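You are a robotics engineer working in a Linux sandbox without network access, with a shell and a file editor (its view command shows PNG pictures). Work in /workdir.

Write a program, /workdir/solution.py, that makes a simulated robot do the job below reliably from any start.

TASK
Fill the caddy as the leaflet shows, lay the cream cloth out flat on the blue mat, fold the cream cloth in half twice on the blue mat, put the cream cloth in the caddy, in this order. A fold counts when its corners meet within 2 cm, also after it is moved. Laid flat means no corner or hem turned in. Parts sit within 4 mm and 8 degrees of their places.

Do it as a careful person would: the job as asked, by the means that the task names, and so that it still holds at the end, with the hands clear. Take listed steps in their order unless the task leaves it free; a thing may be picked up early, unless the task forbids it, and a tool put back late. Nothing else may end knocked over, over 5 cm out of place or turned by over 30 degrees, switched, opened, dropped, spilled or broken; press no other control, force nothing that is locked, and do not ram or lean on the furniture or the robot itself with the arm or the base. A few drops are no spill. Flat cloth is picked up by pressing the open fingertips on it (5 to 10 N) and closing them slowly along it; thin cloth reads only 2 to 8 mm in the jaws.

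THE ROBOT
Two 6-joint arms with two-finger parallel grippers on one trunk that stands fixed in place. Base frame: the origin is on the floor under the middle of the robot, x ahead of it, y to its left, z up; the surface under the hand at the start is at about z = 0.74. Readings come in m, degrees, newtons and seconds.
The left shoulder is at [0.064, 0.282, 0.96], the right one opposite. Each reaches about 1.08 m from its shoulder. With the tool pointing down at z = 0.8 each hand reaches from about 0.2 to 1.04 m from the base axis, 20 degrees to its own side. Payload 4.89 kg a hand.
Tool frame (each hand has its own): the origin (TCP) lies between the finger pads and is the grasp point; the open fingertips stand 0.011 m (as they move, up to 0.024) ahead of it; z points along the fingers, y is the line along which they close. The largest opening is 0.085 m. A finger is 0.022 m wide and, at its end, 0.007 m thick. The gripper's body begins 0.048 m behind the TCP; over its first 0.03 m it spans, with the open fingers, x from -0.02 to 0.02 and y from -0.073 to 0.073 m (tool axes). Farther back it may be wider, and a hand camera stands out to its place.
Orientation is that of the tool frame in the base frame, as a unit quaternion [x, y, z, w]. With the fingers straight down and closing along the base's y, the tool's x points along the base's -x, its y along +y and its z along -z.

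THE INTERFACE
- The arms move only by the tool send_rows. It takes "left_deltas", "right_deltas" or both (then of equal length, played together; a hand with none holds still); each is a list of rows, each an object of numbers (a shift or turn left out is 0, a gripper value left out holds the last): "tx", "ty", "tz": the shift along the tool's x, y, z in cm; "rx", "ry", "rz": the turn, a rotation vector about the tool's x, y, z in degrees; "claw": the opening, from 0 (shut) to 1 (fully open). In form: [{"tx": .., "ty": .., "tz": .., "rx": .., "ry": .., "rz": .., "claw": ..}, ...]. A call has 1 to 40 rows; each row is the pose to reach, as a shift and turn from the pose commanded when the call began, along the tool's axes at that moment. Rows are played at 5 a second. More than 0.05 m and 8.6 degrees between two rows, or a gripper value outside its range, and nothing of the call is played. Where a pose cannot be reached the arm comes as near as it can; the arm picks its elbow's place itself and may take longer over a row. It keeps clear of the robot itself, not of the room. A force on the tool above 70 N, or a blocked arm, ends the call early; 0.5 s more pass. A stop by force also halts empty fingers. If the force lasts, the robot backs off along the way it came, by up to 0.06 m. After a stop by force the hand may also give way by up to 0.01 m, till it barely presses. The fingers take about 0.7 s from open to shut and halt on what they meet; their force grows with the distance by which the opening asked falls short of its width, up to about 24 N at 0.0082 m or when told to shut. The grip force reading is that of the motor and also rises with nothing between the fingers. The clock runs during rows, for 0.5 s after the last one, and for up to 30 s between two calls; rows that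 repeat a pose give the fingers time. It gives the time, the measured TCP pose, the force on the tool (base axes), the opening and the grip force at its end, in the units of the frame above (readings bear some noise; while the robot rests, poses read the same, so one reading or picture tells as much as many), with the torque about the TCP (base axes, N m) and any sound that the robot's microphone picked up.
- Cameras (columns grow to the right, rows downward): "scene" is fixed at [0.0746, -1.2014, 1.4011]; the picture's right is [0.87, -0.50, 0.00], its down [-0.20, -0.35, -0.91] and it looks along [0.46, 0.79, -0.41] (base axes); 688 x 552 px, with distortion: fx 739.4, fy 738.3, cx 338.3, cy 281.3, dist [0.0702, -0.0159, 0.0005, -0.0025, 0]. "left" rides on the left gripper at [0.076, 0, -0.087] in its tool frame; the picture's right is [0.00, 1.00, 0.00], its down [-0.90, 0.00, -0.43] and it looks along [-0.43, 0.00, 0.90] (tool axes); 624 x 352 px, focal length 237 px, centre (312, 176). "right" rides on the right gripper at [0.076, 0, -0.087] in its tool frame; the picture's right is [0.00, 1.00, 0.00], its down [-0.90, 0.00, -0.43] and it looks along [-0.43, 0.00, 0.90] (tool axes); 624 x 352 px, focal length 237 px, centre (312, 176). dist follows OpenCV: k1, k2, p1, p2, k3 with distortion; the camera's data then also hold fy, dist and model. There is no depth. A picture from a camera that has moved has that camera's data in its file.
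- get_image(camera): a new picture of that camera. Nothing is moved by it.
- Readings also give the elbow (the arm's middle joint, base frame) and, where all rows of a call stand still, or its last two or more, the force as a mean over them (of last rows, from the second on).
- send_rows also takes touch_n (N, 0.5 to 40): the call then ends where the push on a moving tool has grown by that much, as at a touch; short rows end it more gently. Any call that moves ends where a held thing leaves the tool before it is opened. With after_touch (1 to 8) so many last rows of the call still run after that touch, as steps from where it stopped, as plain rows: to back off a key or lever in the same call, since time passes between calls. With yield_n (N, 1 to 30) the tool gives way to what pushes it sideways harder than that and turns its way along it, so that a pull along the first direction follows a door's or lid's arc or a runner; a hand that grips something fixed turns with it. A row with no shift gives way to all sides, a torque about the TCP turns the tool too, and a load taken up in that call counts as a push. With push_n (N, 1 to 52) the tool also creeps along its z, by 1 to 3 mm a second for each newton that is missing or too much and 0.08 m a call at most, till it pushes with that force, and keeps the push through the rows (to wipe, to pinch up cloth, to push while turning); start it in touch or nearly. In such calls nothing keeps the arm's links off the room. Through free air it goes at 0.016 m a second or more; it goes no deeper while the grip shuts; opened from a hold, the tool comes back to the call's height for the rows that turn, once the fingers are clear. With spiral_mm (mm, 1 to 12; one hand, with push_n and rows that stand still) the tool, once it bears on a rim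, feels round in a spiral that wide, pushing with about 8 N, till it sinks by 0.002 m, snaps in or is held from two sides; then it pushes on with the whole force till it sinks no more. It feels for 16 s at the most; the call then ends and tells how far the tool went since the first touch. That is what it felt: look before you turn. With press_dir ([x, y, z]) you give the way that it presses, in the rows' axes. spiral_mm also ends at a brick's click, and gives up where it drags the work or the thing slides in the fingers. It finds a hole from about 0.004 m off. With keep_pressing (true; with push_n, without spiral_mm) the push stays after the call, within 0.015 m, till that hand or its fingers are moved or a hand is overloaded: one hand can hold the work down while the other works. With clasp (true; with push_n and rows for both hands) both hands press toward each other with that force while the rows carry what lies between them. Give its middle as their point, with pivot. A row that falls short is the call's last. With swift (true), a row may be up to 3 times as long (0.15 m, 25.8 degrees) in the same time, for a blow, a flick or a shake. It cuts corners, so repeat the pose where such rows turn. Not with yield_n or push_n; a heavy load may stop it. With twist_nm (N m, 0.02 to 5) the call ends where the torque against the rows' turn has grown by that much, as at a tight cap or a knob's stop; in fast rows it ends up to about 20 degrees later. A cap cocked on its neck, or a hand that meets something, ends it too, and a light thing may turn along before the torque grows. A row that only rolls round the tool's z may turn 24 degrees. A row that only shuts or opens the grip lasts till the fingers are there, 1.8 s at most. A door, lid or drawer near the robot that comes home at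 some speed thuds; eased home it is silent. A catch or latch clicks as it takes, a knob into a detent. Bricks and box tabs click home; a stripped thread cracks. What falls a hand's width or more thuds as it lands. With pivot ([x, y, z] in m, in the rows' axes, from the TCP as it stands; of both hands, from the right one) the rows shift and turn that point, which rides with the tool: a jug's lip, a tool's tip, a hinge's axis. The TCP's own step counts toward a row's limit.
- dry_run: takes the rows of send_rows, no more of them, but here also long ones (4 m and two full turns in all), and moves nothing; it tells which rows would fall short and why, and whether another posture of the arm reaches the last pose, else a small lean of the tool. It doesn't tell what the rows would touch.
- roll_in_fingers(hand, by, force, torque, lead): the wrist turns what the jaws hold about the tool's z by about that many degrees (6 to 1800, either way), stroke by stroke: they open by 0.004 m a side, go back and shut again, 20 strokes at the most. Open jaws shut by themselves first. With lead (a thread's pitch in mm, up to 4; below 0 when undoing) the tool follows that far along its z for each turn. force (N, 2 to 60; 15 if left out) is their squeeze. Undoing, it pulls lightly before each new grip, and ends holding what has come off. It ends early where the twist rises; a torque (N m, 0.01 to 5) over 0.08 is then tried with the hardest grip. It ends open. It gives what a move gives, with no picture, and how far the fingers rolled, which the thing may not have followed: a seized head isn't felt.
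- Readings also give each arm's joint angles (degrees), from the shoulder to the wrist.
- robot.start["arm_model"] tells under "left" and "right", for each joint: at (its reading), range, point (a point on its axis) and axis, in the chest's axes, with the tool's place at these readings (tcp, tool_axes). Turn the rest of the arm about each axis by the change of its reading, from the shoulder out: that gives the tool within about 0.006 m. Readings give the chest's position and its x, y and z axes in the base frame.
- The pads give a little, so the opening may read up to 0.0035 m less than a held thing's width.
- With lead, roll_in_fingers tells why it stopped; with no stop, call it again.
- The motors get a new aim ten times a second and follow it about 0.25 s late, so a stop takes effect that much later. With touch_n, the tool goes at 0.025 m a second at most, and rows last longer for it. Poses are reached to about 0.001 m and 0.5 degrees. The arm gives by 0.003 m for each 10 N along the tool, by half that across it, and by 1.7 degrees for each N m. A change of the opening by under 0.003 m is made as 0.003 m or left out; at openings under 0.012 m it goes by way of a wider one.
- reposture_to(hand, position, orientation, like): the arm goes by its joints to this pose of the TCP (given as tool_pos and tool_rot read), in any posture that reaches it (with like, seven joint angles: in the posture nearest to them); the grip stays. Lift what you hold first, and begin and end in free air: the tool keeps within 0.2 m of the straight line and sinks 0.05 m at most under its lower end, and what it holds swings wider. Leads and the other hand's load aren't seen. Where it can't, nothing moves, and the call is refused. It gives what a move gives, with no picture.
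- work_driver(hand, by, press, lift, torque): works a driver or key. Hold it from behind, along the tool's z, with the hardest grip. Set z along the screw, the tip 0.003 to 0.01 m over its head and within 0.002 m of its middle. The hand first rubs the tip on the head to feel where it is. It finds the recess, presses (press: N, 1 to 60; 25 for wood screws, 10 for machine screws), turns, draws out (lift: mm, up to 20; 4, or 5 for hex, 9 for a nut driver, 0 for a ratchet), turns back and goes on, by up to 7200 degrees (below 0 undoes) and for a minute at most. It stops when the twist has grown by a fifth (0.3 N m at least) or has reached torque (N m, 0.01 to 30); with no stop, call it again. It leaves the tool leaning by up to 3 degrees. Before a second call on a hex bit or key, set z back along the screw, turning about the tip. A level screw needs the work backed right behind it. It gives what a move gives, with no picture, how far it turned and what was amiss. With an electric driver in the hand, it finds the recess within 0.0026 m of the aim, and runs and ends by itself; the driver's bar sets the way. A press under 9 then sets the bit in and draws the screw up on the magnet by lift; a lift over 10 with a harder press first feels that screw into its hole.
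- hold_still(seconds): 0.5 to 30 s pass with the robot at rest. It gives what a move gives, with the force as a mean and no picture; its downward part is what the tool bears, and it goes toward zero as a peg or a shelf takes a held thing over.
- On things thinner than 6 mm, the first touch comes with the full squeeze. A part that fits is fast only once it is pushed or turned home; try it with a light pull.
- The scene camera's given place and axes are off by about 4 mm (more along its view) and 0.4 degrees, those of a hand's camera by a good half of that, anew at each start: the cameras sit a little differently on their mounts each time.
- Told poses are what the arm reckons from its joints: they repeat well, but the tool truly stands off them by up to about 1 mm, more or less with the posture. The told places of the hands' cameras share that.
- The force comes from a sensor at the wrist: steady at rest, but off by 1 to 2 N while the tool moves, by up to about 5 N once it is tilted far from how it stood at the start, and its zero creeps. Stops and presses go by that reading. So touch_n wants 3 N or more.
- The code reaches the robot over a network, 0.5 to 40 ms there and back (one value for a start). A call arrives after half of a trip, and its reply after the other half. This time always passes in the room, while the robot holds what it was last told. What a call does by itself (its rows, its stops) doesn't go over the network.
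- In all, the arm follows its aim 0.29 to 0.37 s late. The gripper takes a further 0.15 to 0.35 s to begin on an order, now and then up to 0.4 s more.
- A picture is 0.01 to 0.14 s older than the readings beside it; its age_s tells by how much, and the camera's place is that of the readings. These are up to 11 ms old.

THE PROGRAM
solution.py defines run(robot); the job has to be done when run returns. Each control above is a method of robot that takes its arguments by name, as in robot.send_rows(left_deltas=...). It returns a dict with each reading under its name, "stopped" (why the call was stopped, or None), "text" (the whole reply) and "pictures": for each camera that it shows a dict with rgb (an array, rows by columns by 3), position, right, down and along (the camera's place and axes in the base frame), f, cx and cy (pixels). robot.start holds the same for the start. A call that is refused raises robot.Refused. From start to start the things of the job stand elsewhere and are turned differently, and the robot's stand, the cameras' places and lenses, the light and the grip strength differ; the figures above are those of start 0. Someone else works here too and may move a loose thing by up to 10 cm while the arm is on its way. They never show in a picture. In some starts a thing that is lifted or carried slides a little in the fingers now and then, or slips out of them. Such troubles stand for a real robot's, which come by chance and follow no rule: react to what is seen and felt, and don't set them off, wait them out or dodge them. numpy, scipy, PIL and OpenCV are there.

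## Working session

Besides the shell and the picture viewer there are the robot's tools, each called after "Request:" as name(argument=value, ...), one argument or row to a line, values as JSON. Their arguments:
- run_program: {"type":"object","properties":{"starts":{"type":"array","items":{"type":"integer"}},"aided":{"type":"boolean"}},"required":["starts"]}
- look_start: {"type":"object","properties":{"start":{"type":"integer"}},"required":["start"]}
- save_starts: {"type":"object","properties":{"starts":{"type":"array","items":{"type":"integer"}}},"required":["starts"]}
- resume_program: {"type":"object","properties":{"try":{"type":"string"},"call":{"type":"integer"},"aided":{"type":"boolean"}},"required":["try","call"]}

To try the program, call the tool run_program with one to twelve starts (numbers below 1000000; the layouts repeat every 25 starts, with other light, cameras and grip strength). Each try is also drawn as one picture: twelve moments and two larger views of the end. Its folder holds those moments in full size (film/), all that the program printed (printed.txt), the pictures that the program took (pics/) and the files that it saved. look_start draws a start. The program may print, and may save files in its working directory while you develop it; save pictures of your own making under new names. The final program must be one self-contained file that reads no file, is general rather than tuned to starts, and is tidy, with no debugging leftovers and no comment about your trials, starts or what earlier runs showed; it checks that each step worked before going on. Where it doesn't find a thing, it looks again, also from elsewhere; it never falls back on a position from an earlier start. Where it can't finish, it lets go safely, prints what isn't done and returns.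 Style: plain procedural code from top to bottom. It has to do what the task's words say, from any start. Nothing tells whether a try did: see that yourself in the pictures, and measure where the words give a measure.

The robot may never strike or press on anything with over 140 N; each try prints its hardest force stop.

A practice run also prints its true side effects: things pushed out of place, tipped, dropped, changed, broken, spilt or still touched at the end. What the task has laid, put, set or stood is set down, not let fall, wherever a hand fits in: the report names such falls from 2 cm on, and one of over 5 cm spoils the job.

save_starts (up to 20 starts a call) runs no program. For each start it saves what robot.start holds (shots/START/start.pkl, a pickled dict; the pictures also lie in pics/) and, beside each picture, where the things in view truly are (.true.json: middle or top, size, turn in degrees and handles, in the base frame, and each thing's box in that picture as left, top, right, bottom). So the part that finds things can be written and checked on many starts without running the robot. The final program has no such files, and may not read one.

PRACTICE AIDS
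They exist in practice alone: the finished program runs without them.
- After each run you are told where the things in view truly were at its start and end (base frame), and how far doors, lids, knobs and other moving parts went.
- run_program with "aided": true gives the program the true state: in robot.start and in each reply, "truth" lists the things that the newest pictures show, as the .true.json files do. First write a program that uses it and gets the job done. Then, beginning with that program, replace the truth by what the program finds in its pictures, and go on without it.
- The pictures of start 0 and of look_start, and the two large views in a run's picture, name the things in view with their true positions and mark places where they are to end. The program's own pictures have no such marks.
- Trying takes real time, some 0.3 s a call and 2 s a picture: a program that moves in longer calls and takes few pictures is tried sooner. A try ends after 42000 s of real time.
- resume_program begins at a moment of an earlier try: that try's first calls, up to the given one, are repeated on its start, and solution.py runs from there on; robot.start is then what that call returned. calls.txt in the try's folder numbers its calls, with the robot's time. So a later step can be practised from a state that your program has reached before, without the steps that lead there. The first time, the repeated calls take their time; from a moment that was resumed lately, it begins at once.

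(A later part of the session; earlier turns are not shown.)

```bash
cd /workdir; cat src/50_parts.py src/90_run.py; cat dev/devlog.py dev/c1.py dev/g.sh dev/build.py
```

```text
# ---------------------------------------------------------------- the survey

def first_found(what, find, hand, views):
    """Looks from one view after the other till find sees the thing."""
    for place, rot in views:
        found = find(look_from(hand, np.array(place), rot))
        if found is not None:
            return found
    raise Trouble(f'the {what} was not found')


def locate_caddy():
    x, y = S['mat'][:2] + (0, -0.35)
    S['caddy'] = first_found('caddy', lambda pic: find_caddy(pic, (x, y), 0.17, np.arange(-30, 31, 3)), 'right',
                             [((x + 0.04, y + dy, 1.04), down(0, lean)) for dy, lean in ((0, -20), (0.1, -20), (-0.05, -5))])


def calibrate(hand, outline, place, rot, slack, views):
    """Finds how a camera sits on its mount from views of a known thing. Gives that thing's pose, or None."""
    views = [(within_reach(hand, place + rot.apply(shift), axes), axes, FULL_OPEN) for shift, axes in views]
    send(hand, *views[0])
    pics = []
    for view in views:
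        move({hand: [view] * 2})
        pics.append(look(hand))
    place, rot, mount, share = fit_edges(pics, outline, place, rot, slack, mount_slack=(0.003, 0.3), reach=9)
    log('calibrated', hand, mount[:3] * 1000, np.degrees(mount[3:]), share, place)
    if share > 0.6:
        S['mount'][hand] = mount
        return place, rot


def locate_mat():
    S['mat'] = first_found('mat', find_mat, 'right', [((x, y, 1.06), down(0, -20))
                                                      for x, y in ((0.72, -0.15), (0.65, -0.25), (0.78, -0.05))])


def locate_edge():
    x, y = S['mat'][:2]
    S['edge'] = first_found("table's edge", find_edge, 'right',
                            [((x - 0.1, y + dy, z), down(0, -20)) for dy, z in ((-0.06, 0.92), (-0.12, 0.98), (0, 1.02))])
    log('edge', S['edge'] - x)


def locate_cloth():
    x, y = S['mat'][:2]
    S['cloth'] = first_found('cloth', cloth_outline, 'left',
                             [((x + dx, y + dy, 1.02), down(0, -20)) for dx, dy in ((-0.02, 0.33), (0, 0.1), (0.1, 0.4))])


def note_parts(pic, parts, fallen=False):
    for part in parts:
        found = find_part(pic, part, fallen=fallen) if part.name not in S['parts'] else None
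        if found is not None:
            S['parts'][part.name] = found
            log('  saw', part.name, found[0], found[1].apply(UP))


def table_views():
    """Views that between them show the whole table from several sides."""
    views = [('left', 0.06, 0.36, 0, 0), ('left', 0.10, 0.27, 0, 15), ('left', 0.08, 0.44, -20, 15),
             ('left', 0.02, 0.42, 0, -20), ('right', 0.04, 0, 0, -10), ('right', 0.04, -0.35, 0, -10),
             ('left', 0.12, 0.25, 45, 10), ('left', 0.12, 0.48, -45, 10), ('right', 0.06, -0.5, 0, 15),
             ('right', 0.06, 0, 0, 20)]
    return [(hand, at(S['mat'][:2] + (x, y), 1.04), down(yaw, lean)) for hand, x, y, yaw, lean in views]


def survey():
    """Finds the mat, the caddy, the leaflet and the parts."""
    move({hand: [(at(pose(hand)[0], 1.06), None, FULL_OPEN), (np.array([0.65, 0.27 * side, 1.06]), down(), FULL_OPEN)]
          for hand, side in HANDS.items()})
    locate_mat()
    for _ in range(3):
        locate_caddy()
        caddy = calibrate('right', caddy_outline, *S['caddy'], (0.005, 0.005, 0, 0, 0, 2),
                          [((0.06, 0, 0.22), down(0, -15)), ((0.11, -0.02, 0.15), down(-60)), ((0.13, 0, 0.14), down()),
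                           ((0.11, 0.03, 0.15), down(90)), ((0.11, 0.02, 0.15), down(135))])
        if caddy:
            S['caddy'] = caddy
            break
    else:
        raise Trouble('the camera could not be set true on the caddy')
    locate_mat()
    locate_edge()
    x, y = S['mat'][:2]
    S['leaflet'] = first_found('leaflet', find_leaflet, 'right',
                               [((x + 0.03, y + dy, 1.02), down(0, 15)) for dy in (-0.05, 0.08, -0.15)])
    log('mat', S['mat'], 'leaflet', S['leaflet'][0], heading(S['leaflet'][1].apply((1, 0, 0))))
    calibrate('left', mat_outline, S['mat'], Rot.identity(), (0.0007, 0.0007, 0, 0, 0, 0),
              [((0, 0.05, 0.24), down(0, -20)), ((0, 0.02, 0.19), down(-90, -10)), ((0, 0.02, 0.19), down(-45, 5))])
    locate_cloth()
    for hand, place, rot in table_views()[:4]:
        if len(S['parts']) < len(PARTS):
            note_parts(look_from(hand, place, rot), PARTS)


# ---------------------------------------------------------------- filling the caddy

def search(part):
    """Looks for a part from view after view, whether it stands or lies."""
    views = table_views()
    views.sort(key=lambda view: np.linalg.norm(view[1][:2] - S['lost_at'][:2]) if 'lost_at' in S else 0)
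    for hand, place, rot in views:
        note_parts(look_from(hand, place, rot), [part], fallen=True)
        if part.name in S['parts']:
            return True
    return False


def gap_for(part):
    return 2 * part.radius + 0.024


def plan_grip(part, place, rot):
    """The hand and the pose with which to take a part: within reach, clear of the rest, as upright as can be."""
    axis = rot.apply(UP)
    points = hand_points(gap_for(part))
    if axis[2] > 0.7:
        grips = [(place + axis * part.grip, down(yaw, lean), abs(lean) * 2e-4 + abs(yaw - 45) * 1e-5)
                 for yaw in range(-120, 121, 15) for lean in (0, 15, 30, 40, -15, -30)]
    else:
        raise Trouble(f'the {part.name} does not stand')
    plans = []
    for hand in HANDS:
        for tcp, axes, cost in grips:
            reach = min(reach_left(hand, tcp + UP * rise, axes) for rise in (0, 0.145))
            room = clearance(tcp + axes.apply(points) + UP * np.array([0, 0.05, 0.1])[:, None, None], part)
            direct = hand == 'right' and axes.apply(UP)[2] < -0.999 and tcp[1] < S['mat'][1] + MAT_HALF[1]
            if reach > 0 and (direct or hand == 'left' or tcp[1] < S['mat'][1]):
                plans.append((2 * min(reach, 0.015) + min(room, 0.02) - cost + 0.01 * direct, room, hand, tcp, axes, direct))
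    if not plans:
        raise Trouble(f'the {part.name} is out of reach')
    best = max(plans, key=lambda plan: plan[0])
    log('  grip', best[2], best[3], 'z', best[4].apply(UP), 'yaw', heading(-best[4].apply((1, 0, 0))), 'room', best[1])
    return best[2:]


def pick_up(part):
    """Takes hold of a part after a close look at it. Gives the hand, and whether it can go straight to the caddy."""
    for _ in range(5):
        place, rot = S['parts'].pop(part.name)
        S['lost_at'] = place
        hand, tcp, axes, direct = plan_grip(part, place, rot)
        top = max(p[2] for p in (place, place + rot.apply(UP * part.height))) + 0.05
        send(hand, at(tcp, max(top, tcp[2] + 0.06)), axes, gap_for(part))
        found = find_part(look(hand), part, near=place, fallen=True)
        if found is None:
            raise Trouble(f'the {part.name} is no longer there')
        shift = middle_of(part, *found) - middle_of(part, place, rot)
        log('  close', found[0], 'shift', shift, 'axis', found[1].apply(UP), truth_of(part, *found))
        if np.linalg.norm(shift) < 0.012 and found[1].apply(UP) @ rot.apply(UP) > 0.98:
            break
        S['parts'][part.name] = found
    else:
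        raise Trouble(f'the {part.name} is seen at a new place each time')
    tcp = tcp + shift
    move({hand: [(at(tcp, pose(hand)[0][2] - 0.02), axes, None)]})
    if move({hand: [(tcp, axes, None)]}, step=0.02, touch_n=8):
        raise Trouble(f'the fingers met something on the way to the {part.name}')
    play({hand: stay(hand, ROLL_GRIP * (part is ROLL), 4)})
    log('  width', width(hand), reading(hand, 'finger_force'))
    if not holds_part(hand) or width(hand) > 2 * part.radius + 0.004:
        raise Trouble(f'the {part.name} is not in the fingers')
    place, rot = found
    place = place - axes.apply((0, 1, 0)) * axes.inv().apply(middle_of(part, place, rot) - pose(hand)[0])[1]
    hold(hand, part, place, rot)
    return hand, direct


def holds_part(hand):
    return width(hand) > 0.012 and reading(hand, 'finger_force') > 1.5


def hold(hand, part, place, rot):
    """Notes how the part sits in the hand."""
    tcp, axes = pose(hand)
    S['held'] = hand, part, axes.inv().apply(place - tcp), axes.inv() * rot


def held_pose():
    hand, _, place, rot = S['held']
    tcp, axes = pose(hand)
    return tcp + axes.apply(place), axes * rot


def look_at_held():
    """Corrects how the part sits in the hand from a new picture; gives that picture with the part blanked."""
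    hand, part = S['held'][:2]
    pic = look(hand)
    found = find_held(pic, part, pose(hand), *held_pose())
    if not holds_part(hand):
        raise Trouble(f'the {part.name} is no longer in the fingers')
    if found is None: log('  NOT SEEN in hand')  # DEV
    found = found or held_pose()
    log('  held', (found[0] - held_pose()[0]) * 1000, found[1].apply(UP), truth_of(part, *found))
    hold(hand, part, *found)
    return without(pic, part, *found)


def upright_at(foot, yaw=None):
    """The waypoint at which the held part stands upright with its foot at a place."""
    hand, _, place, rot = S['held']
    axes = Rot.align_vectors([UP], [held_pose()[1].apply(UP)])[0] * pose(hand)[1]
    if yaw is not None:
        axes = turn('z', yaw + 90 - heading(axes.apply((0, 1, 0)))) * axes
    return foot - axes.apply(place), axes, None


def carry(foot, yaw):
    """Carries the held part, upright, to just over a place; it goes only as high as it has to."""
    hand, part = S['held'][:2]
    start, front = held_pose()[0], S['mat'][0] + 0.16
    for rise in np.arange(0.02, 0.15, 0.025):
        z = max(start[2] + rise, foot[2])
        feet = [at(start, z), at((min(start[0], front), start[1]), z), at(foot, z)]
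        way = [upright_at(feet[0]), upright_at(feet[1]), upright_at(feet[2], yaw), upright_at(foot, yaw)]
        points = [np.linspace(a + circle((0, 0, 0), part.radius, 8), b + circle((0, 0, 0), part.radius, 8), 30)
                  for a, b in zip(feet, feet[1:])]
        points += [np.linspace(*[tcp + axes.apply(hand_points(2 * part.radius)) for tcp, axes, _ in leg], 30)
                   for leg in zip(way, way[1:3])]
        if min(clearance(p[2:], part) for p in points) > 0.012:
            break
    log('  carry', rise)
    move({hand: way}, step=0.03)


def let_go(rise=0.0):
    hand, part = S['held'][:2]
    S['parts'][part.name] = held_pose()
    del S['held']
    tcp, axes = pose(hand)
    move({hand: stay(hand, gap_for(part)) + [(at(tcp, max(tcp[2] + 0.06, 0.9)), axes, None)]}, step=0.025)


def stand_on_mat():
    """Stands the held part on the middle of the mat, where both hands reach it."""
    hand, part = S['held'][:2]
    foot = S['mat'] + (0, 0.02, 0)
    now = heading(pose(hand)[1].apply((0, 1, 0))) - 90
    yaws = sorted(range(-120, 121, 15), key=lambda yaw: abs((yaw - now + 180) % 360 - 180))
    yaw = max(yaws, key=lambda yaw: min(reach_left(hand, *upright_at(foot + UP * 0.1, yaw)[:2]), 0.01))
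    other = 'left' if hand == 'right' else 'right'
    move({other: way_to(other, at((0.6, foot[1] + 0.38 * HANDS[other]), 0.98), down(), FULL_OPEN)})
    carry(foot + UP * 0.02, yaw)
    look_at_held()
    move({hand: [upright_at(foot + UP * 0.008)]})
    if not move({hand: [upright_at(foot - UP * 0.015)]}, step=0.003, touch_n=3):
        raise Trouble(f'the {part.name} did not meet the mat')
    log('  set', held_pose()[0] - foot)
    let_go()
    S['parts'][part.name] = at(S['parts'][part.name][0], MAT_Z), Rot.identity()


def aim_at_seat(part):
    """Looks at the held part and at its seat; gives the place of the seat, or None if the caddy has been moved."""
    pic = look_at_held()
    for seated in PARTS[:min(S['filled'], 3)]:
        pic = without(pic, seated, seat_of(seated), Rot.identity())
    place, rot, _, share = fit_edges([pic], caddy_outline, *S['caddy'], (0.002, 0.002, 0, 0, 0, 0.5), reach=7)
    log('  caddy', (place - S['caddy'][0]) * 1000, share, truth_of(None, place, rot))
    if share < 0.55:
        return None
    S['caddy'] = place, rot
    if part is STOPPER:
        place, rot, _, share = fit_edges([pic], part_outline(ROLL), seat_of(ROLL), Rot.identity(),
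                                         (0.003, 0.003, 0, 0, 0, 0), reach=9)
        log('  roll', (place - seat_of(ROLL)) * 1000, share, truth_of(ROLL, place, rot))
        return at(place, seat_of(part)[2]) if share > 0.4 else None
    return seat_of(part)


def push_home(seat):
    """Pushes on the held part, giving way sideways, for as long as it sinks toward its seat."""
    for _ in range(8):
        before = pose('right')[0][2]
        play({'right': stay('right', None, 6)}, push_n=10, yield_n=1.5)
        log('  push', held_pose()[0] - seat, reading('right', 'contact_force'), reading('right', 'torque'))
        if before - pose('right')[0][2] < 0.001 or held_pose()[0][2] < seat[2]:
            break
    move({'right': [(pose('right')[0] + UP * 0.0003 * reading('right', 'contact_force')[2], None, None)]})


def insert():
    """Puts the part in the right hand into its seat, aiming from over the caddy's plain floor."""
    part = S['held'][1]
    mouth = TABLE_Z + part.mouth
    beside = S['caddy'][1].apply((-0.075, -0.2 * part.seat[1], 0))
    carry(at(seat_of(part) + beside, mouth + 0.015), 90)
    for miss in [np.zeros(3)] * 2 + list(circle((0, 0, 0), 0.001, 4)[:4]):
        move({'right': [upright_at(at(seat_of(part) + beside, mouth + 0.015))]}, step=0.02)
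        seat = aim_at_seat(part)
        if seat is None:
            stand_on_mat()
            locate_caddy()
            raise Trouble('the caddy has been moved')
        move({'right': [upright_at(at(seat + miss, mouth + rise)) for rise in (0.015, 0.008)]}, step=0.02)
        touched = move({'right': [upright_at(seat + miss - UP * 0.012)]}, step=0.004, touch_n=6)
        above = held_pose()[0][2] - seat[2]
        log('  down', touched, above, reading('right', 'contact_force'), reading('right', 'torque'))
        if touched and above > 0.003:
            push_home(seat)
        if touched and held_pose()[0][2] - seat[2] < 0.003:
            let_go()
            return
        move({'right': [(pose('right')[0] + UP * (mouth + 0.012 - held_pose()[0][2]), None, None)]}, step=0.01)
    stand_on_mat()
    raise Trouble(f'the {part.name} does not go in')


def free_hands():
    """Sets down what is held where it is, opens the hands and lifts them apart."""
    if 'held' in S:
        hand = S['held'][0]
        S['lost_at'] = pose(hand)[0]
        if holds_part(hand):
            move({hand: [(at(pose(hand)[0], TABLE_Z + 0.02), None, None)]}, step=0.004, touch_n=4)
        del S['held']
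    low = {hand: (pose(hand)[0], min(width(hand) + 0.024, FULL_OPEN)) for hand in HANDS if pose(hand)[0][2] < 0.92}
    if low:
        apart = 0.08 * (len(low) - 1)
        move({hand: stay(hand, opening) + [(at(tcp + (0, share * apart * HANDS[hand], 0), z), None, opening)
                                           for share, z in ((0.1, tcp[2] + 0.02), (1, 0.93))]
              for hand, (tcp, opening) in low.items()}, step=0.025)


def put_in_caddy(part):
    for _ in range(12):
        try:
            if part.name not in S['parts'] and not search(part):
                raise Trouble(f'the {part.name} was not found')
            hand, direct = pick_up(part)
            if not direct:
                stand_on_mat()
                continue
            insert()
            move({'right': [(pose('right')[0] + (0, -0.02, 0.02), None, FULL_OPEN)]})
            if is_seated(look('right'), part):
                S['parts'][part.name] = seat_of(part), Rot.identity()
                log('  in', truth_of(part, seat_of(part), Rot.identity()))
                return
            del S['parts'][part.name]
        except Trouble as trouble:
            log('TROUBLE', trouble, [pose(h)[0] for h in HANDS])
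            free_hands()
            S['robot'].get_image(camera='scene')  # DEV
            if any(t in str(trouble) for t in ('not found', 'not stand', 'not go in', 'caddy has')): raise  # DEV
    raise Trouble(f'the {part.name} could not be put in')


def fill_caddy():
    for part in PARTS:
        log('PART', part.name)
        put_in_caddy(part)
        S['filled'] += 1


# ---------------------------------------------------------------- the job

def run(robot):
    S.clear()
    S.update(robot=robot, now=robot.start, mount={hand: np.zeros(6) for hand in HANDS}, parts={}, filled=0)
    try:
        survey()
        fill_caddy()
        lay_flat()
    except Trouble as trouble:
        log('GAVE UP', trouble)
        print('Not done:', trouble)


import os, time
np.set_printoptions(precision=4, suppress=True, linewidth=200)
_NAMES = {'starch bottle': 'blue starch bottle', 'stain stick': 'yellow stain stick', 'clothes brush': 'round clothes brush', 'lint roll': 'green lint roll', 'stopper': 'orange stopper'}
def log(*a):
    t = S['now']['time'] if 'now' in S else 0
    line = f'{t:6.1f} ' + ' '.join(f'{x:.4g}' if isinstance(x, float) else str(x) for x in a)
    if 'robot' in S:
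        with open('log.txt', 'a') as f: f.write(line + '\n')
    elif S.get('verbose'): print(line)
def truth_of(part, place, rot):
    name = _NAMES[part.name] if part else 'caddy'
    T = [t for t in S.get('truth') or [] if t['name'] == name and 'centre' in t]
    if not T: return ''
    c = middle_of(part, place, rot) if part else place + UP * 0.032
    return f"| err {np.round((c - T[0]['centre']) * 1000, 1)} tilt {T[0]['tilt']}"
def true_cloth():
    T = [t for t in S.get('truth') or S['now'].get('truth') or [] if t['name'] == 'cream cloth']
    return T[0] if T else None
def variant():
    return int(os.getcwd().split('start')[-1]) // 25
def dump(hand, reply):
    import pickle, inspect
    S['truth'] = reply.get('truth')
    S['n'] = S.get('n', 0) + 1
    d = {k: v for k, v in S.items() if k not in ('robot', 'now', 'held')}
    d['now'] = {k: v for k, v in S['now'].items() if k not in ('pictures', 'arm_model')}
    if 'held' in S: d['held'] = (S['held'][0], S['held'][1].name, *S['held'][2:])
    who = [f.function for f in inspect.stack()[2:5] if f.function != 'look_from'][0]
    pickle.dump((hand, dict(reply['pictures'][hand]), d), open(f"d{S['n']:03d}_{who}.pkl", 'wb'))
def restore(robot, f):
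    import pickle, glob
    d = pickle.load(open(sorted(glob.glob('/workdir/runs/' + f))[-1], 'rb'))[2]
    S.clear(); S.update(d); S.update(robot=robot, now=robot.start)
    if 'held' in S: S['held'] = (S['held'][0], {p.name: p for p in PARTS}[S['held'][1]], *S['held'][2:])
def cloth_truth():
    T = [t for t in (S['now'].get('truth') or []) if t['name'] == 'cream cloth']
    T = T or [t for t in (S.get('truth') or []) if t['name'] == 'cream cloth']
    return T[0] if T else None
def cloth_report(seen=None):
    t = cloth_truth()
    if t is None: return ''
    C = np.array(t['own_corners'])[[1, 2, 3, 0]]
    s = f"true {np.round((C - S['mat']) * 1000).astype(int).tolist()} open {t['lies_open']} top {t['top_z']}"
    D = np.linalg.norm(C[:, None] - C[None], axis=-1) * 1000
    if D.max() < 120:
        return f"at {np.round((C.mean(0) - S['mat']) * 1000).astype(int).tolist()} {np.round((C - C.mean(0)) * 1000).astype(int).tolist()} top {t['top_z']} SPREAD {D.max():.0f}"
    elif D[1, 2] < 100: s += f" B-T near {np.round((C[3] - C[0]) * 1000)} far {np.round((C[2] - C[1])[:2] * 1000)}"
    elif D[0, 1] < 150: s += f" PAIRS {np.round((C[0] - C[1])[:2] * 1000)} {np.round((C[3] - C[2])[:2] * 1000)}"
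    else: s += f" sides {D[0,1]:.0f} {D[1,2]:.0f} {D[2,3]:.0f} {D[3,0]:.0f}"
    if seen is not None: s += f" seen-true {np.round((seen - C[:, :2]) * 1000).astype(int).tolist()}"
    return s
def quick_start(robot):
    """skips the parts: mat, caddy from the truth, cameras calibrated on the mat"""
    S.clear()
    S.update(robot=robot, now=robot.start, mount={hand: np.zeros(6) for hand in HANDS}, parts={}, filled=0)
    S['mat'] = np.array([t for t in robot.start['truth'] if t['name'] == 'blue mat'][0]['top'])
    S['caddy'] = at(S['mat'][:2] + (-0.015, -0.37), TABLE_Z), Rot.identity()
    for hand, side in HANDS.items():
        calibrate(hand, mat_outline, S['mat'], Rot.identity(), (0.0003, 0.0003, 0, 0, 0, 0),
              [((0, 0.05 * side, 0.24), down(0, -20)), ((0, 0.02 * side, 0.19), down(-90 * side, -10)), ((0, 0.02 * side, 0.19), down(-45 * side, 5))])
    locate_edge()
def spread_true():
    C = np.array(cloth_truth()['own_corners'])
    return np.linalg.norm(C[:, None] - C[None], axis=-1).max()

def run(robot):
    quick_start(robot)
    S['filled'] = 5
    S['leaflet'] = at(S['mat'][:2] + (0.23, -0.05), TABLE_Z), Rot.identity()
    n = int(os.getcwd().split('start')[-1])
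    k = STARTS.index(n)
    S['V1'] = [0.06, 0.05, 0.07][k % 3]
    S['V2'] = [0.08, 0.095][k // 6]
    log('VARIANT', S['V1'], S['V2'])
    try:
        fold_and_stow()
    except Trouble as trouble:
        log('GAVE UP', trouble)
STARTS = [4, 9, 18, 20, 22, 54, 34, 43, 29, 47, 45, 59]
#!/bin/bash
# g.sh RUN regex [starts]: compact log lines
r=$1; re=$2; shift 2
for d in runs/${r}_start*; do s=${d##*start}; [ $# -gt 0 ] && ! [[ " $* " == *" $s "* ]] && continue
echo "== $s"; grep -E "$re" $d/log.txt | sed -E 's/array\(([^)]*)\)/\1/g; s/np.float64\(([^)]*)\)/\1/g; s/, /,/g; s/ +/ /g; s/ open [0-9.]+//; s/top 0\./top /; s/\[ /[/g; s/\. / /g; s/\.\]/]/g; s/ seen-true.*//' | cut -c1-${W:-200}; done
"""build.py dev [extra files replacing 90_run] | build.py final"""
import glob, sys, re, ast
files = sorted(glob.glob('/workdir/src/*.py'))
if sys.argv[1] == 'dev':
    s = ''.join(open(f).read() for f in files + ['/workdir/dev/devlog.py'] + sys.argv[2:])
else:
    s = ''.join(open(f).read() for f in files)
    drop = set()
    for n in ast.walk(ast.parse(s)):
        if isinstance(n, ast.Expr) and isinstance(n.value, ast.Call) and getattr(n.value.func, 'id', '') == 'log':
            drop |= set(range(n.lineno, n.end_lineno + 1))
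    s = ''.join(l for k, l in enumerate(s.splitlines(True), 1) if k not in drop and '# DEV' not in l)
compile(s, 'solution.py', 'exec')
open('/workdir/solution.py', 'w').write(s)
print(len(s.splitlines()), 'lines')
```

```bash
cd /workdir; ls runs | tail -5; cat runs/068*/printed.txt | head -60
```

```text
065_start59
065_start9
066_start22
067_start22
068_start22
```

```bash
cd /workdir; cat runs/068*/log.txt | cut -c1-260; ls runs/068*; cat dev/t22.py dev/t26.py
```

```text
 111.0 start true [[-226, 17, -5], [53, 27, 2], [41, 25, 1], [-235, 15, -13]] open 0.53 top 0.757 B-T near [-9. -2. -8.] far [-12.  -2.]
 120.5   scooped true [[-215, 21, 20], [53, 27, 2], [41, 25, 1], [-216, 17, 21]] open 0.5 top 0.765 B-T near [-1. -4.  1.] far [-12.  -2.]
 120.5   hold? [(0.0019, array(28.5)), (0.0019, array(28.2))]
 124.2   hang true [[-211, 21, 295], [-224, 33, 15], [-224, 36, 23], [-211, 16, 298]] open 0.07 top 1.042 B-T near [ 0. -5.  3.] far [0. 3.]
 129.0   half [-0.215  0.036] true [[-1, 22, 126], [-207, 29, -3], [-204, 35, -2], [-2, 18, 129]] open 0.39 top 0.873 B-T near [-1. -4.  3.] far [3. 6.]
 132.2   nearly [-0.201  0.027] at [-192, 34, 34] [[8, 6, 35], [-9, -8, -37], [-5, -2, -35], [6, 3, 37]] top 0.817 SPREAD 77
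 134.3   placed at [-196, 30, 12] [[5, 2, 11], [-6, -3, -13], [-2, 3, -10], [3, -3, 13]] top 0.786 SPREAD 27
 140.7   cloth 0.02369 at [-203, 28, -2] [[-1, 1, 2], [2, -2, -1], [6, 4, 1], [-8, -3, -1]] top 0.787 SPREAD 15
 140.7   size [150. 174.] 0.9075
 140.7   sides [172.     148.5682 154.3    125.8968]
 152.2   pushed 0.01552 [0.1 0.1 0.5] at [-216, 34, -4] [[-2, 1, 2], [3, -3, 1], [6, 4, 2], [-8, -2, -5]] top 0.781 SPREAD 16
 158.3   cloth 0.02231 at [-216, 34, -4] [[-2, 1, 2], [3, -3, 1], [6, 4, 2], [-8, -2, -5]] top 0.767 SPREAD 16
 175.0   scooped at [-215, 35, 4] [[4, -1, 10], [1, -3, -7], [4, 2, -6], [-8, 1, 3]] top 0.767 SPREAD 17
 175.0   hold? [(0.0019, array(28.5))]
 178.8   turned [-0.0808  0.3615  0.0159] true [[-60, -23, 27], [-215, 32, -3], [-210, 32, -2], [-65, -37, 23]] open 0.31 top 0.775 B-T near [ -5. -14.  -4.] far [5. 0.]
 183.5   wall true [[-12, -285, 67], [-154, -79, 1], [-155, -89, 1], [-8, -289, 69]] open 0.3 top 0.813 B-T near [ 4. -4.  2.] far [ -1. -10.]
 186.7   laid 0.0019 true [[25, -414, 18], [-59, -230, -3], [-52, -240, -3], [29, -416, 20]] open 0.42 top 0.786 B-T near [ 4. -2.  2.] far [  7. -10.]
 193.1   END true [[27, -415, 3], [-59, -230, -3], [-52, -240, -3], [31, -425, 2]] open 0.44 top 0.785 B-T near [  4. -10.  -1.] far [  7. -10.]
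calls.txt
d017_run.pkl
d018_run.pkl
d019_second_fold.pkl
d020_second_fold.pkl
d021_second_fold.pkl
d022_see_cloth.pkl
d023_see_cloth.pkl
d024_push_to_edge.pkl
d025_see_cloth.pkl
d026_see_cloth.pkl
d027_scoop.pkl
d028_stow.pkl
d029_tow.pkl
d030_tow.pkl
d031_tow.pkl
d032_tow.pkl
film
film.png
log.txt
pics
printed.txt
solution.py
exec(open('/workdir/dev/lib.py').read())
ims=[]
k=float(os.environ.get('K',0.75))
for pat in sys.argv[2:]:
    for f in sorted(glob.glob('/workdir/runs/'+pat)):
        hand,p=undump(f); ims.append(cv2.resize(p['rgb'][...,::-1].astype(np.uint8).copy(),None,fx=k,fy=k,interpolation=cv2.INTER_AREA)); cv2.putText(ims[-1],f.split('/')[-2][4:]+' '+f.split('/')[-1][:4]+' '+hand,(5,15),0,.5,(0,255,0))
tile(ims,int(sys.argv[1]))
# t26.py cols scale l,t,r,b patterns
exec(open('/workdir/dev/lib.py').read())
ims=[]; k=float(sys.argv[2]); l,t,r,b=map(int,sys.argv[3].split(','))
for pat in sys.argv[4:]:
    for f in sorted(glob.glob('/workdir/runs/'+pat)):
        hand,raw,d=pickle.load(open(f,'rb')); im=np.asarray(raw['rgb'])[t:b,l:r,::-1].astype(np.float32)
        im=(255*(im/255)**0.7).astype(np.uint8)
        ims.append(cv2.resize(im,None,fx=k,fy=k,interpolation=cv2.INTER_CUBIC)); cv2.putText(ims[-1],f.split('/')[-2][:3]+f.split('/')[-2][9:].rjust(4)+' '+f.split('/')[-1][:4],(5,15),0,.5,(0,255,0))
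tile(ims,int(sys.argv[1]))
```

```bash
cd /workdir; K=0.8 python3 dev/t22.py 3 '068_start22/d019*' '068_start22/d02[0-7]*'
```

```text
(no output)
```

View /workdir/view/a.png

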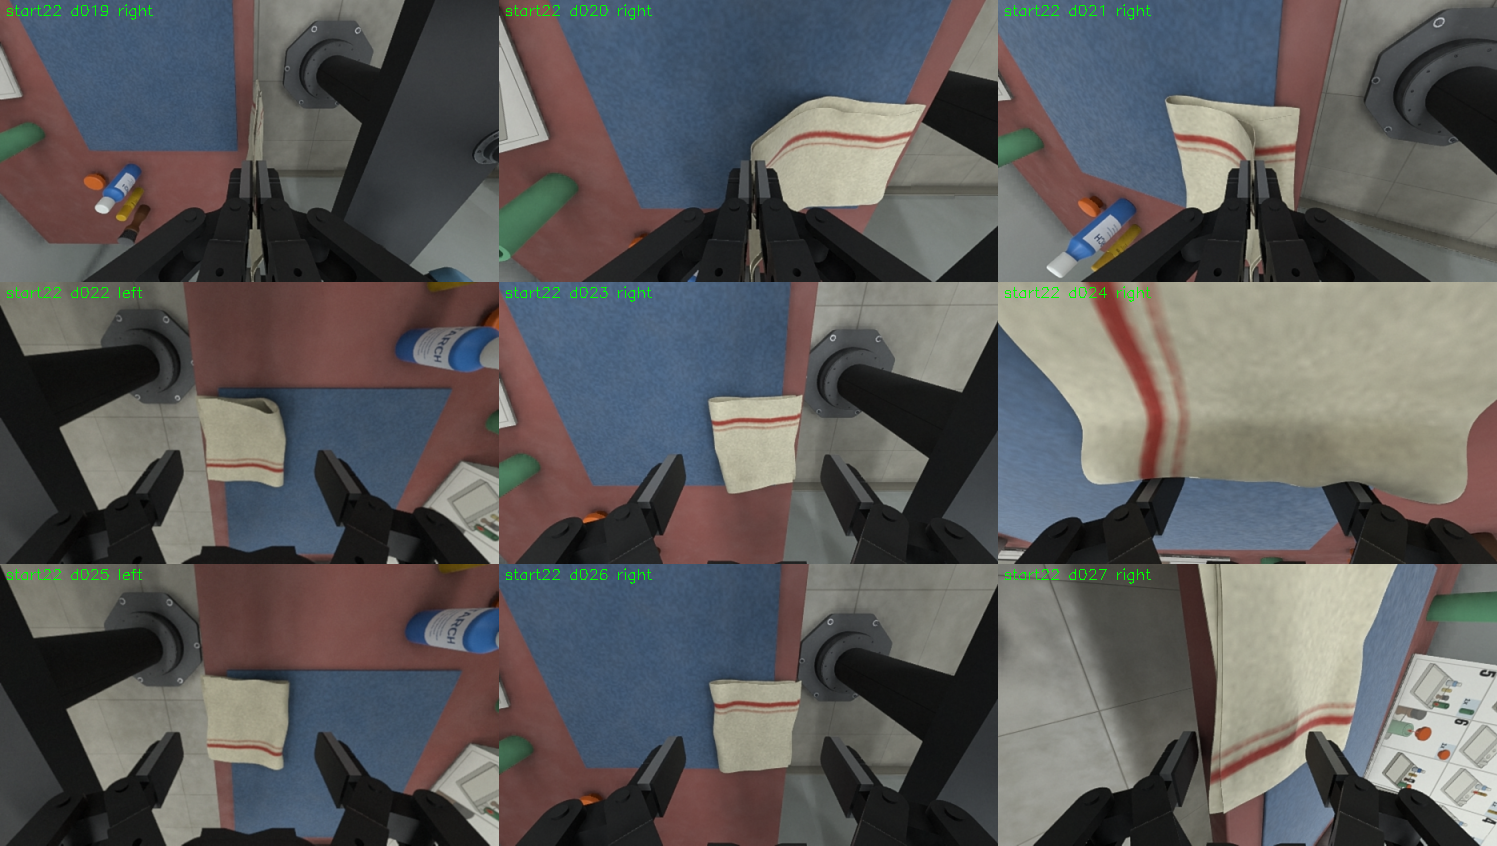

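```bash
cd /workdir; cat src/20_vision.py | sed -n 1,110p; cat dev/lib.py; ls runs/065_start4/*.pkl | head -40
```

```text
# ---------------------------------------------------------------- pictures

def colour_maps(rgb):
    """For each colour, how likely each pixel is to have it. Table and mat tell the cast and the exposure."""
    logs = np.log(cv2.GaussianBlur(rgb, (0, 0), 0.8) + 4)
    tint = np.dstack([logs[..., 0] - logs[..., 1], logs[..., 2] - logs[..., 1], logs.mean(-1)])
    cast = np.vstack([tint[::3, ::3].reshape(-1, 3) - COLOURS[name][0] for name in ('table', 'mat')])
    cast = cast[np.hypot(cast[:, 0], cast[:, 1]) < 0.13]
    tint -= np.median(cast, 0) if len(cast) > 300 else (0, 0, 4.3)
    like = {name: (1 + (((tint - np.float32(mean)) / np.float32(spread)) ** 2).sum(-1) / 8) ** -5 / np.prod(spread)
            for name, (mean, spread) in COLOURS.items()}
    total = sum(like.values()) + 0.02
    return {name: (value / total).astype(np.float32) for name, value in like.items()}, tint


def clear_of_fingers(pic, opening):
    """1 where the picture is not hidden by the hand's own fingers, else 0."""
    rows, columns = pic['rgb'].shape[:2]
    tip = np.array([0.011 - 0.076, opening / 2, ahead(opening) + 0.087])
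    depth = tip @ (-0.43, 0, 0.90)
    u, v = pic['f'] * tip[1] / depth, pic['cy'] + pic['f'] * (tip @ (-0.90, 0, -0.43)) / depth
    mask = np.ones((rows, columns), np.float32)
    for side in (-1, 1):
        finger = [(u - 6, v - 9), (u + 26, v - 9), (u + 52, v + 26), (u + 112, v + 38), (columns / 2, rows - 12),
                  (columns / 2, rows), (0, rows), (0, rows - 24), (u - 6, rows - 24)]
        cv2.fillPoly(mask, [np.int32([(pic['cx'] + side * a, b) for a, b in finger])], 0)
    return mask


def prepared(raw, opening, mount):
    """A camera's picture with what is derived from it; mount corrects the camera's place and axes."""
    rgb = np.asarray(raw['rgb'], np.float32)
    pic = dict(rgb=rgb, f=raw['f'], cx=raw['cx'] - 0.5, cy=raw['cy'] - 0.5, position=np.array(raw['position']),
               axes=Rot.from_matrix(np.array([raw['right'], raw['down'], raw['along']]).T).as_matrix())
    pic['smooth'] = cv2.GaussianBlur(rgb, (0, 0), 0.7)
    du, dv = (cv2.Sobel(pic['smooth'], -1, *order) / 8 for order in ((1, 0), (0, 1)))
    edges = np.dstack([(du * du - dv * dv).sum(-1), 2 * (du * dv).sum(-1)])
    pic['edges'] = cv2.GaussianBlur(edges / ((du * du + dv * dv).sum(-1, keepdims=True) + 30), (0, 0), 0.7)
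    pic['maps'], pic['tint'] = colour_maps(rgb)
    pic['clear'] = clear_of_fingers(pic, opening)
    return remounted(pic, mount)


def remounted(pic, mount):
    return dict(pic, position=pic['position'] + pic['axes'] @ mount[:3],
                axes=pic['axes'] @ Rot.from_rotvec(mount[3:]).as_matrix())


def project(pic, points):
    d = (points - pic['position']) @ pic['axes']
    return d[..., :2] * (pic['f'] / np.maximum(d[..., 2:], 1e-3)) + (pic['cx'], pic['cy'])


def back_project(pic, uv, z):
    uv = np.asarray(uv, float)
    rays = np.concatenate([uv - (pic['cx'], pic['cy']), np.full_like(uv[..., :1], pic['f'])], -1) @ pic['axes'].T
    return pic['position'] + rays * (z - pic['position'][2]) / np.minimum(rays[..., 2:], -1e-3)


def sample(image, uv):
    """The image's values at an array of pixel places with two leading axes; 0 outside the picture."""
    return cv2.remap(image, np.clip(uv, -9, 9999).astype(np.float32), None, cv2.INTER_LINEAR)


def edge_scores(pic, segments, shifts):
    """For each shift, the share of the segments that then lie along an edge in the picture."""
    ends = project(pic, segments)
    along = ends[:, 1] - ends[:, 0]
    u, v = (along / np.maximum(np.linalg.norm(along, axis=1, keepdims=True), 1e-6)).T
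    edges = sample(pic['edges'] * pic['clear'][..., None], project(pic, segments.mean(1) + shifts[:, None]))
    return (edges[..., 0] * (v * v - u * u) - 2 * edges[..., 1] * u * v).mean(1)


def edge_offsets(pic, uv, normals, reach):
    """How far along its normal the clearest edge lies from each pixel place, and how far to trust it."""
    steps = np.arange(-reach - 1, reach + 1.1, 0.5)
    lines = uv[:, None] + normals[:, None] * steps[:, None]
    colours = sample(pic['smooth'], lines)
    change = np.linalg.norm(colours[:, 2:] - colours[:, :-2], axis=-1)
    best = 1 + np.argmax((change * np.exp(-0.5 * (steps[1:-1] / reach) ** 2))[:, 1:-1], 1)
    before, peak, after = (change[np.arange(len(uv)), best + k] for k in (-1, 0, 1))
    offsets = steps[best + 1] + 0.25 * (before - after) / np.minimum(before - 2 * peak + after, -1e-6)
    seen = (sample(pic['clear'], lines).min(1) > 0.99) & (peak >= np.maximum(before, after))
    return np.where(seen, offsets, 0), np.clip(peak / 10, 0, 1) * seen


def fit_edges(pics, outline, place, rot, slack, pivot=None, frame=Rot.identity(), mount_slack=(0, 0), reach=5):
    """Moves a model until its outline lies on the pictures' edges.

    outline(pic, place, rot) gives short segments in the model's own axes. slack holds the shifts (m) and
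    turns (degrees) to be expected along the frame's axes, mount_slack those of the camera on its mount.
    Gives the place, the rotation, the camera's correction and the share of the outline that fits."""
    scale = np.r_[slack[:3], np.radians(slack[3:]), [mount_slack[0]] * 3, [np.radians(mount_slack[1])] * 3]
    pivot = place if pivot is None else pivot

    def moved(x):
        step = x * scale
        twist = Rot.from_rotvec(frame.apply(step[3:6]))
        return pivot + twist.apply(place - pivot) + frame.apply(step[:3]), twist * rot, step[6:]

    def misses(x):
        p, r, mount = moved(x)
        return np.concatenate([((project(remounted(pic, mount), p + r.apply(points)) - uv) * normals).sum(1)
                               for pic, points, uv, normals in found])

    x, trust = np.zeros(12), np.zeros(0)
    for width in (reach, (reach + 2) / 2, 2, 2):
        p, r, mount = moved(x)
        found, trusts = [], []
        for pic in pics:
import glob, json, sys, re, os
for _f in sorted(glob.glob('/workdir/src/[0-8]*.py')) + ['/workdir/dev/devlog.py']:
    exec(compile(open(_f).read(), _f, 'exec'))
np.set_printoptions(precision=4, suppress=True, linewidth=170)
def load(f, w=0.085, mount=np.zeros(6)):
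    j = json.load(open(f.replace('.png', '.json')))
    j['rgb'] = cv2.imread(f)[..., ::-1].copy()
    p = prepared(j, w, mount); p['file'] = f
    return p
def draw(p, outline, place, rot, im=None, k=2, col=(0, 255, 0)):
    if im is None:
        im = cv2.resize((p['rgb'][..., ::-1] * (0.6 + 0.4 * p['clear'][..., None])).astype(np.uint8), None, fx=k, fy=k, interpolation=cv2.INTER_CUBIC)
    if outline is not None:
        for u in project(p, place + outline(p, place, rot).mean(1) @ rot.as_matrix().T):
            u = np.round((u + 0.5) * k - 0.5).astype(int)
            if 0 <= u[0] < im.shape[1] and 0 <= u[1] < im.shape[0]: im[u[1], u[0]] = col
    return im
def tile(ims, cols, out='/workdir/view/a.png'):
    h = max(i.shape[0] for i in ims); w = max(i.shape[1] for i in ims)
    T = np.zeros(((len(ims) + cols - 1) // cols * h, cols * w, 3), np.uint8)
    for k, i in enumerate(ims): T[k // cols * h:k // cols * h + i.shape[0], k % cols * w:k % cols * w + i.shape[1]] = i
    cv2.imwrite(out, T)
import pickle
PN = {p.name: p for p in PARTS}
def undump(f):
    hand, raw, d = pickle.load(open(f, 'rb'))
    S.clear(); S.update(d); S['verbose'] = VERBOSE[0]
    if 'held' in S: S['held'] = (S['held'][0], PN[S['held'][1]], *S['held'][2:])
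    return hand, prepared(raw, width(hand), S['mount'][hand])
VERBOSE = [False]
runs/065_start4/d001_calibrate.pkl
runs/065_start4/d002_calibrate.pkl
runs/065_start4/d003_calibrate.pkl
runs/065_start4/d004_calibrate.pkl
runs/065_start4/d005_calibrate.pkl
runs/065_start4/d006_calibrate.pkl
runs/065_start4/d007_first_found.pkl
runs/065_start4/d008_first_found.pkl
runs/065_start4/d009_see_cloth.pkl
runs/065_start4/d010_see_cloth.pkl
runs/065_start4/d011_see_cloth.pkl
runs/065_start4/d012_see_cloth.pkl
runs/065_start4/d013_see_cloth.pkl
runs/065_start4/d014_see_cloth.pkl
runs/065_start4/d015_see_cloth.pkl
runs/065_start4/d016_see_cloth.pkl
runs/065_start4/d017_second_fold.pkl
runs/065_start4/d018_see_cloth.pkl
runs/065_start4/d019_see_cloth.pkl
runs/065_start4/d020_gather.pkl
runs/065_start4/d021_stow.pkl
runs/065_start4/d022_stow.pkl
```

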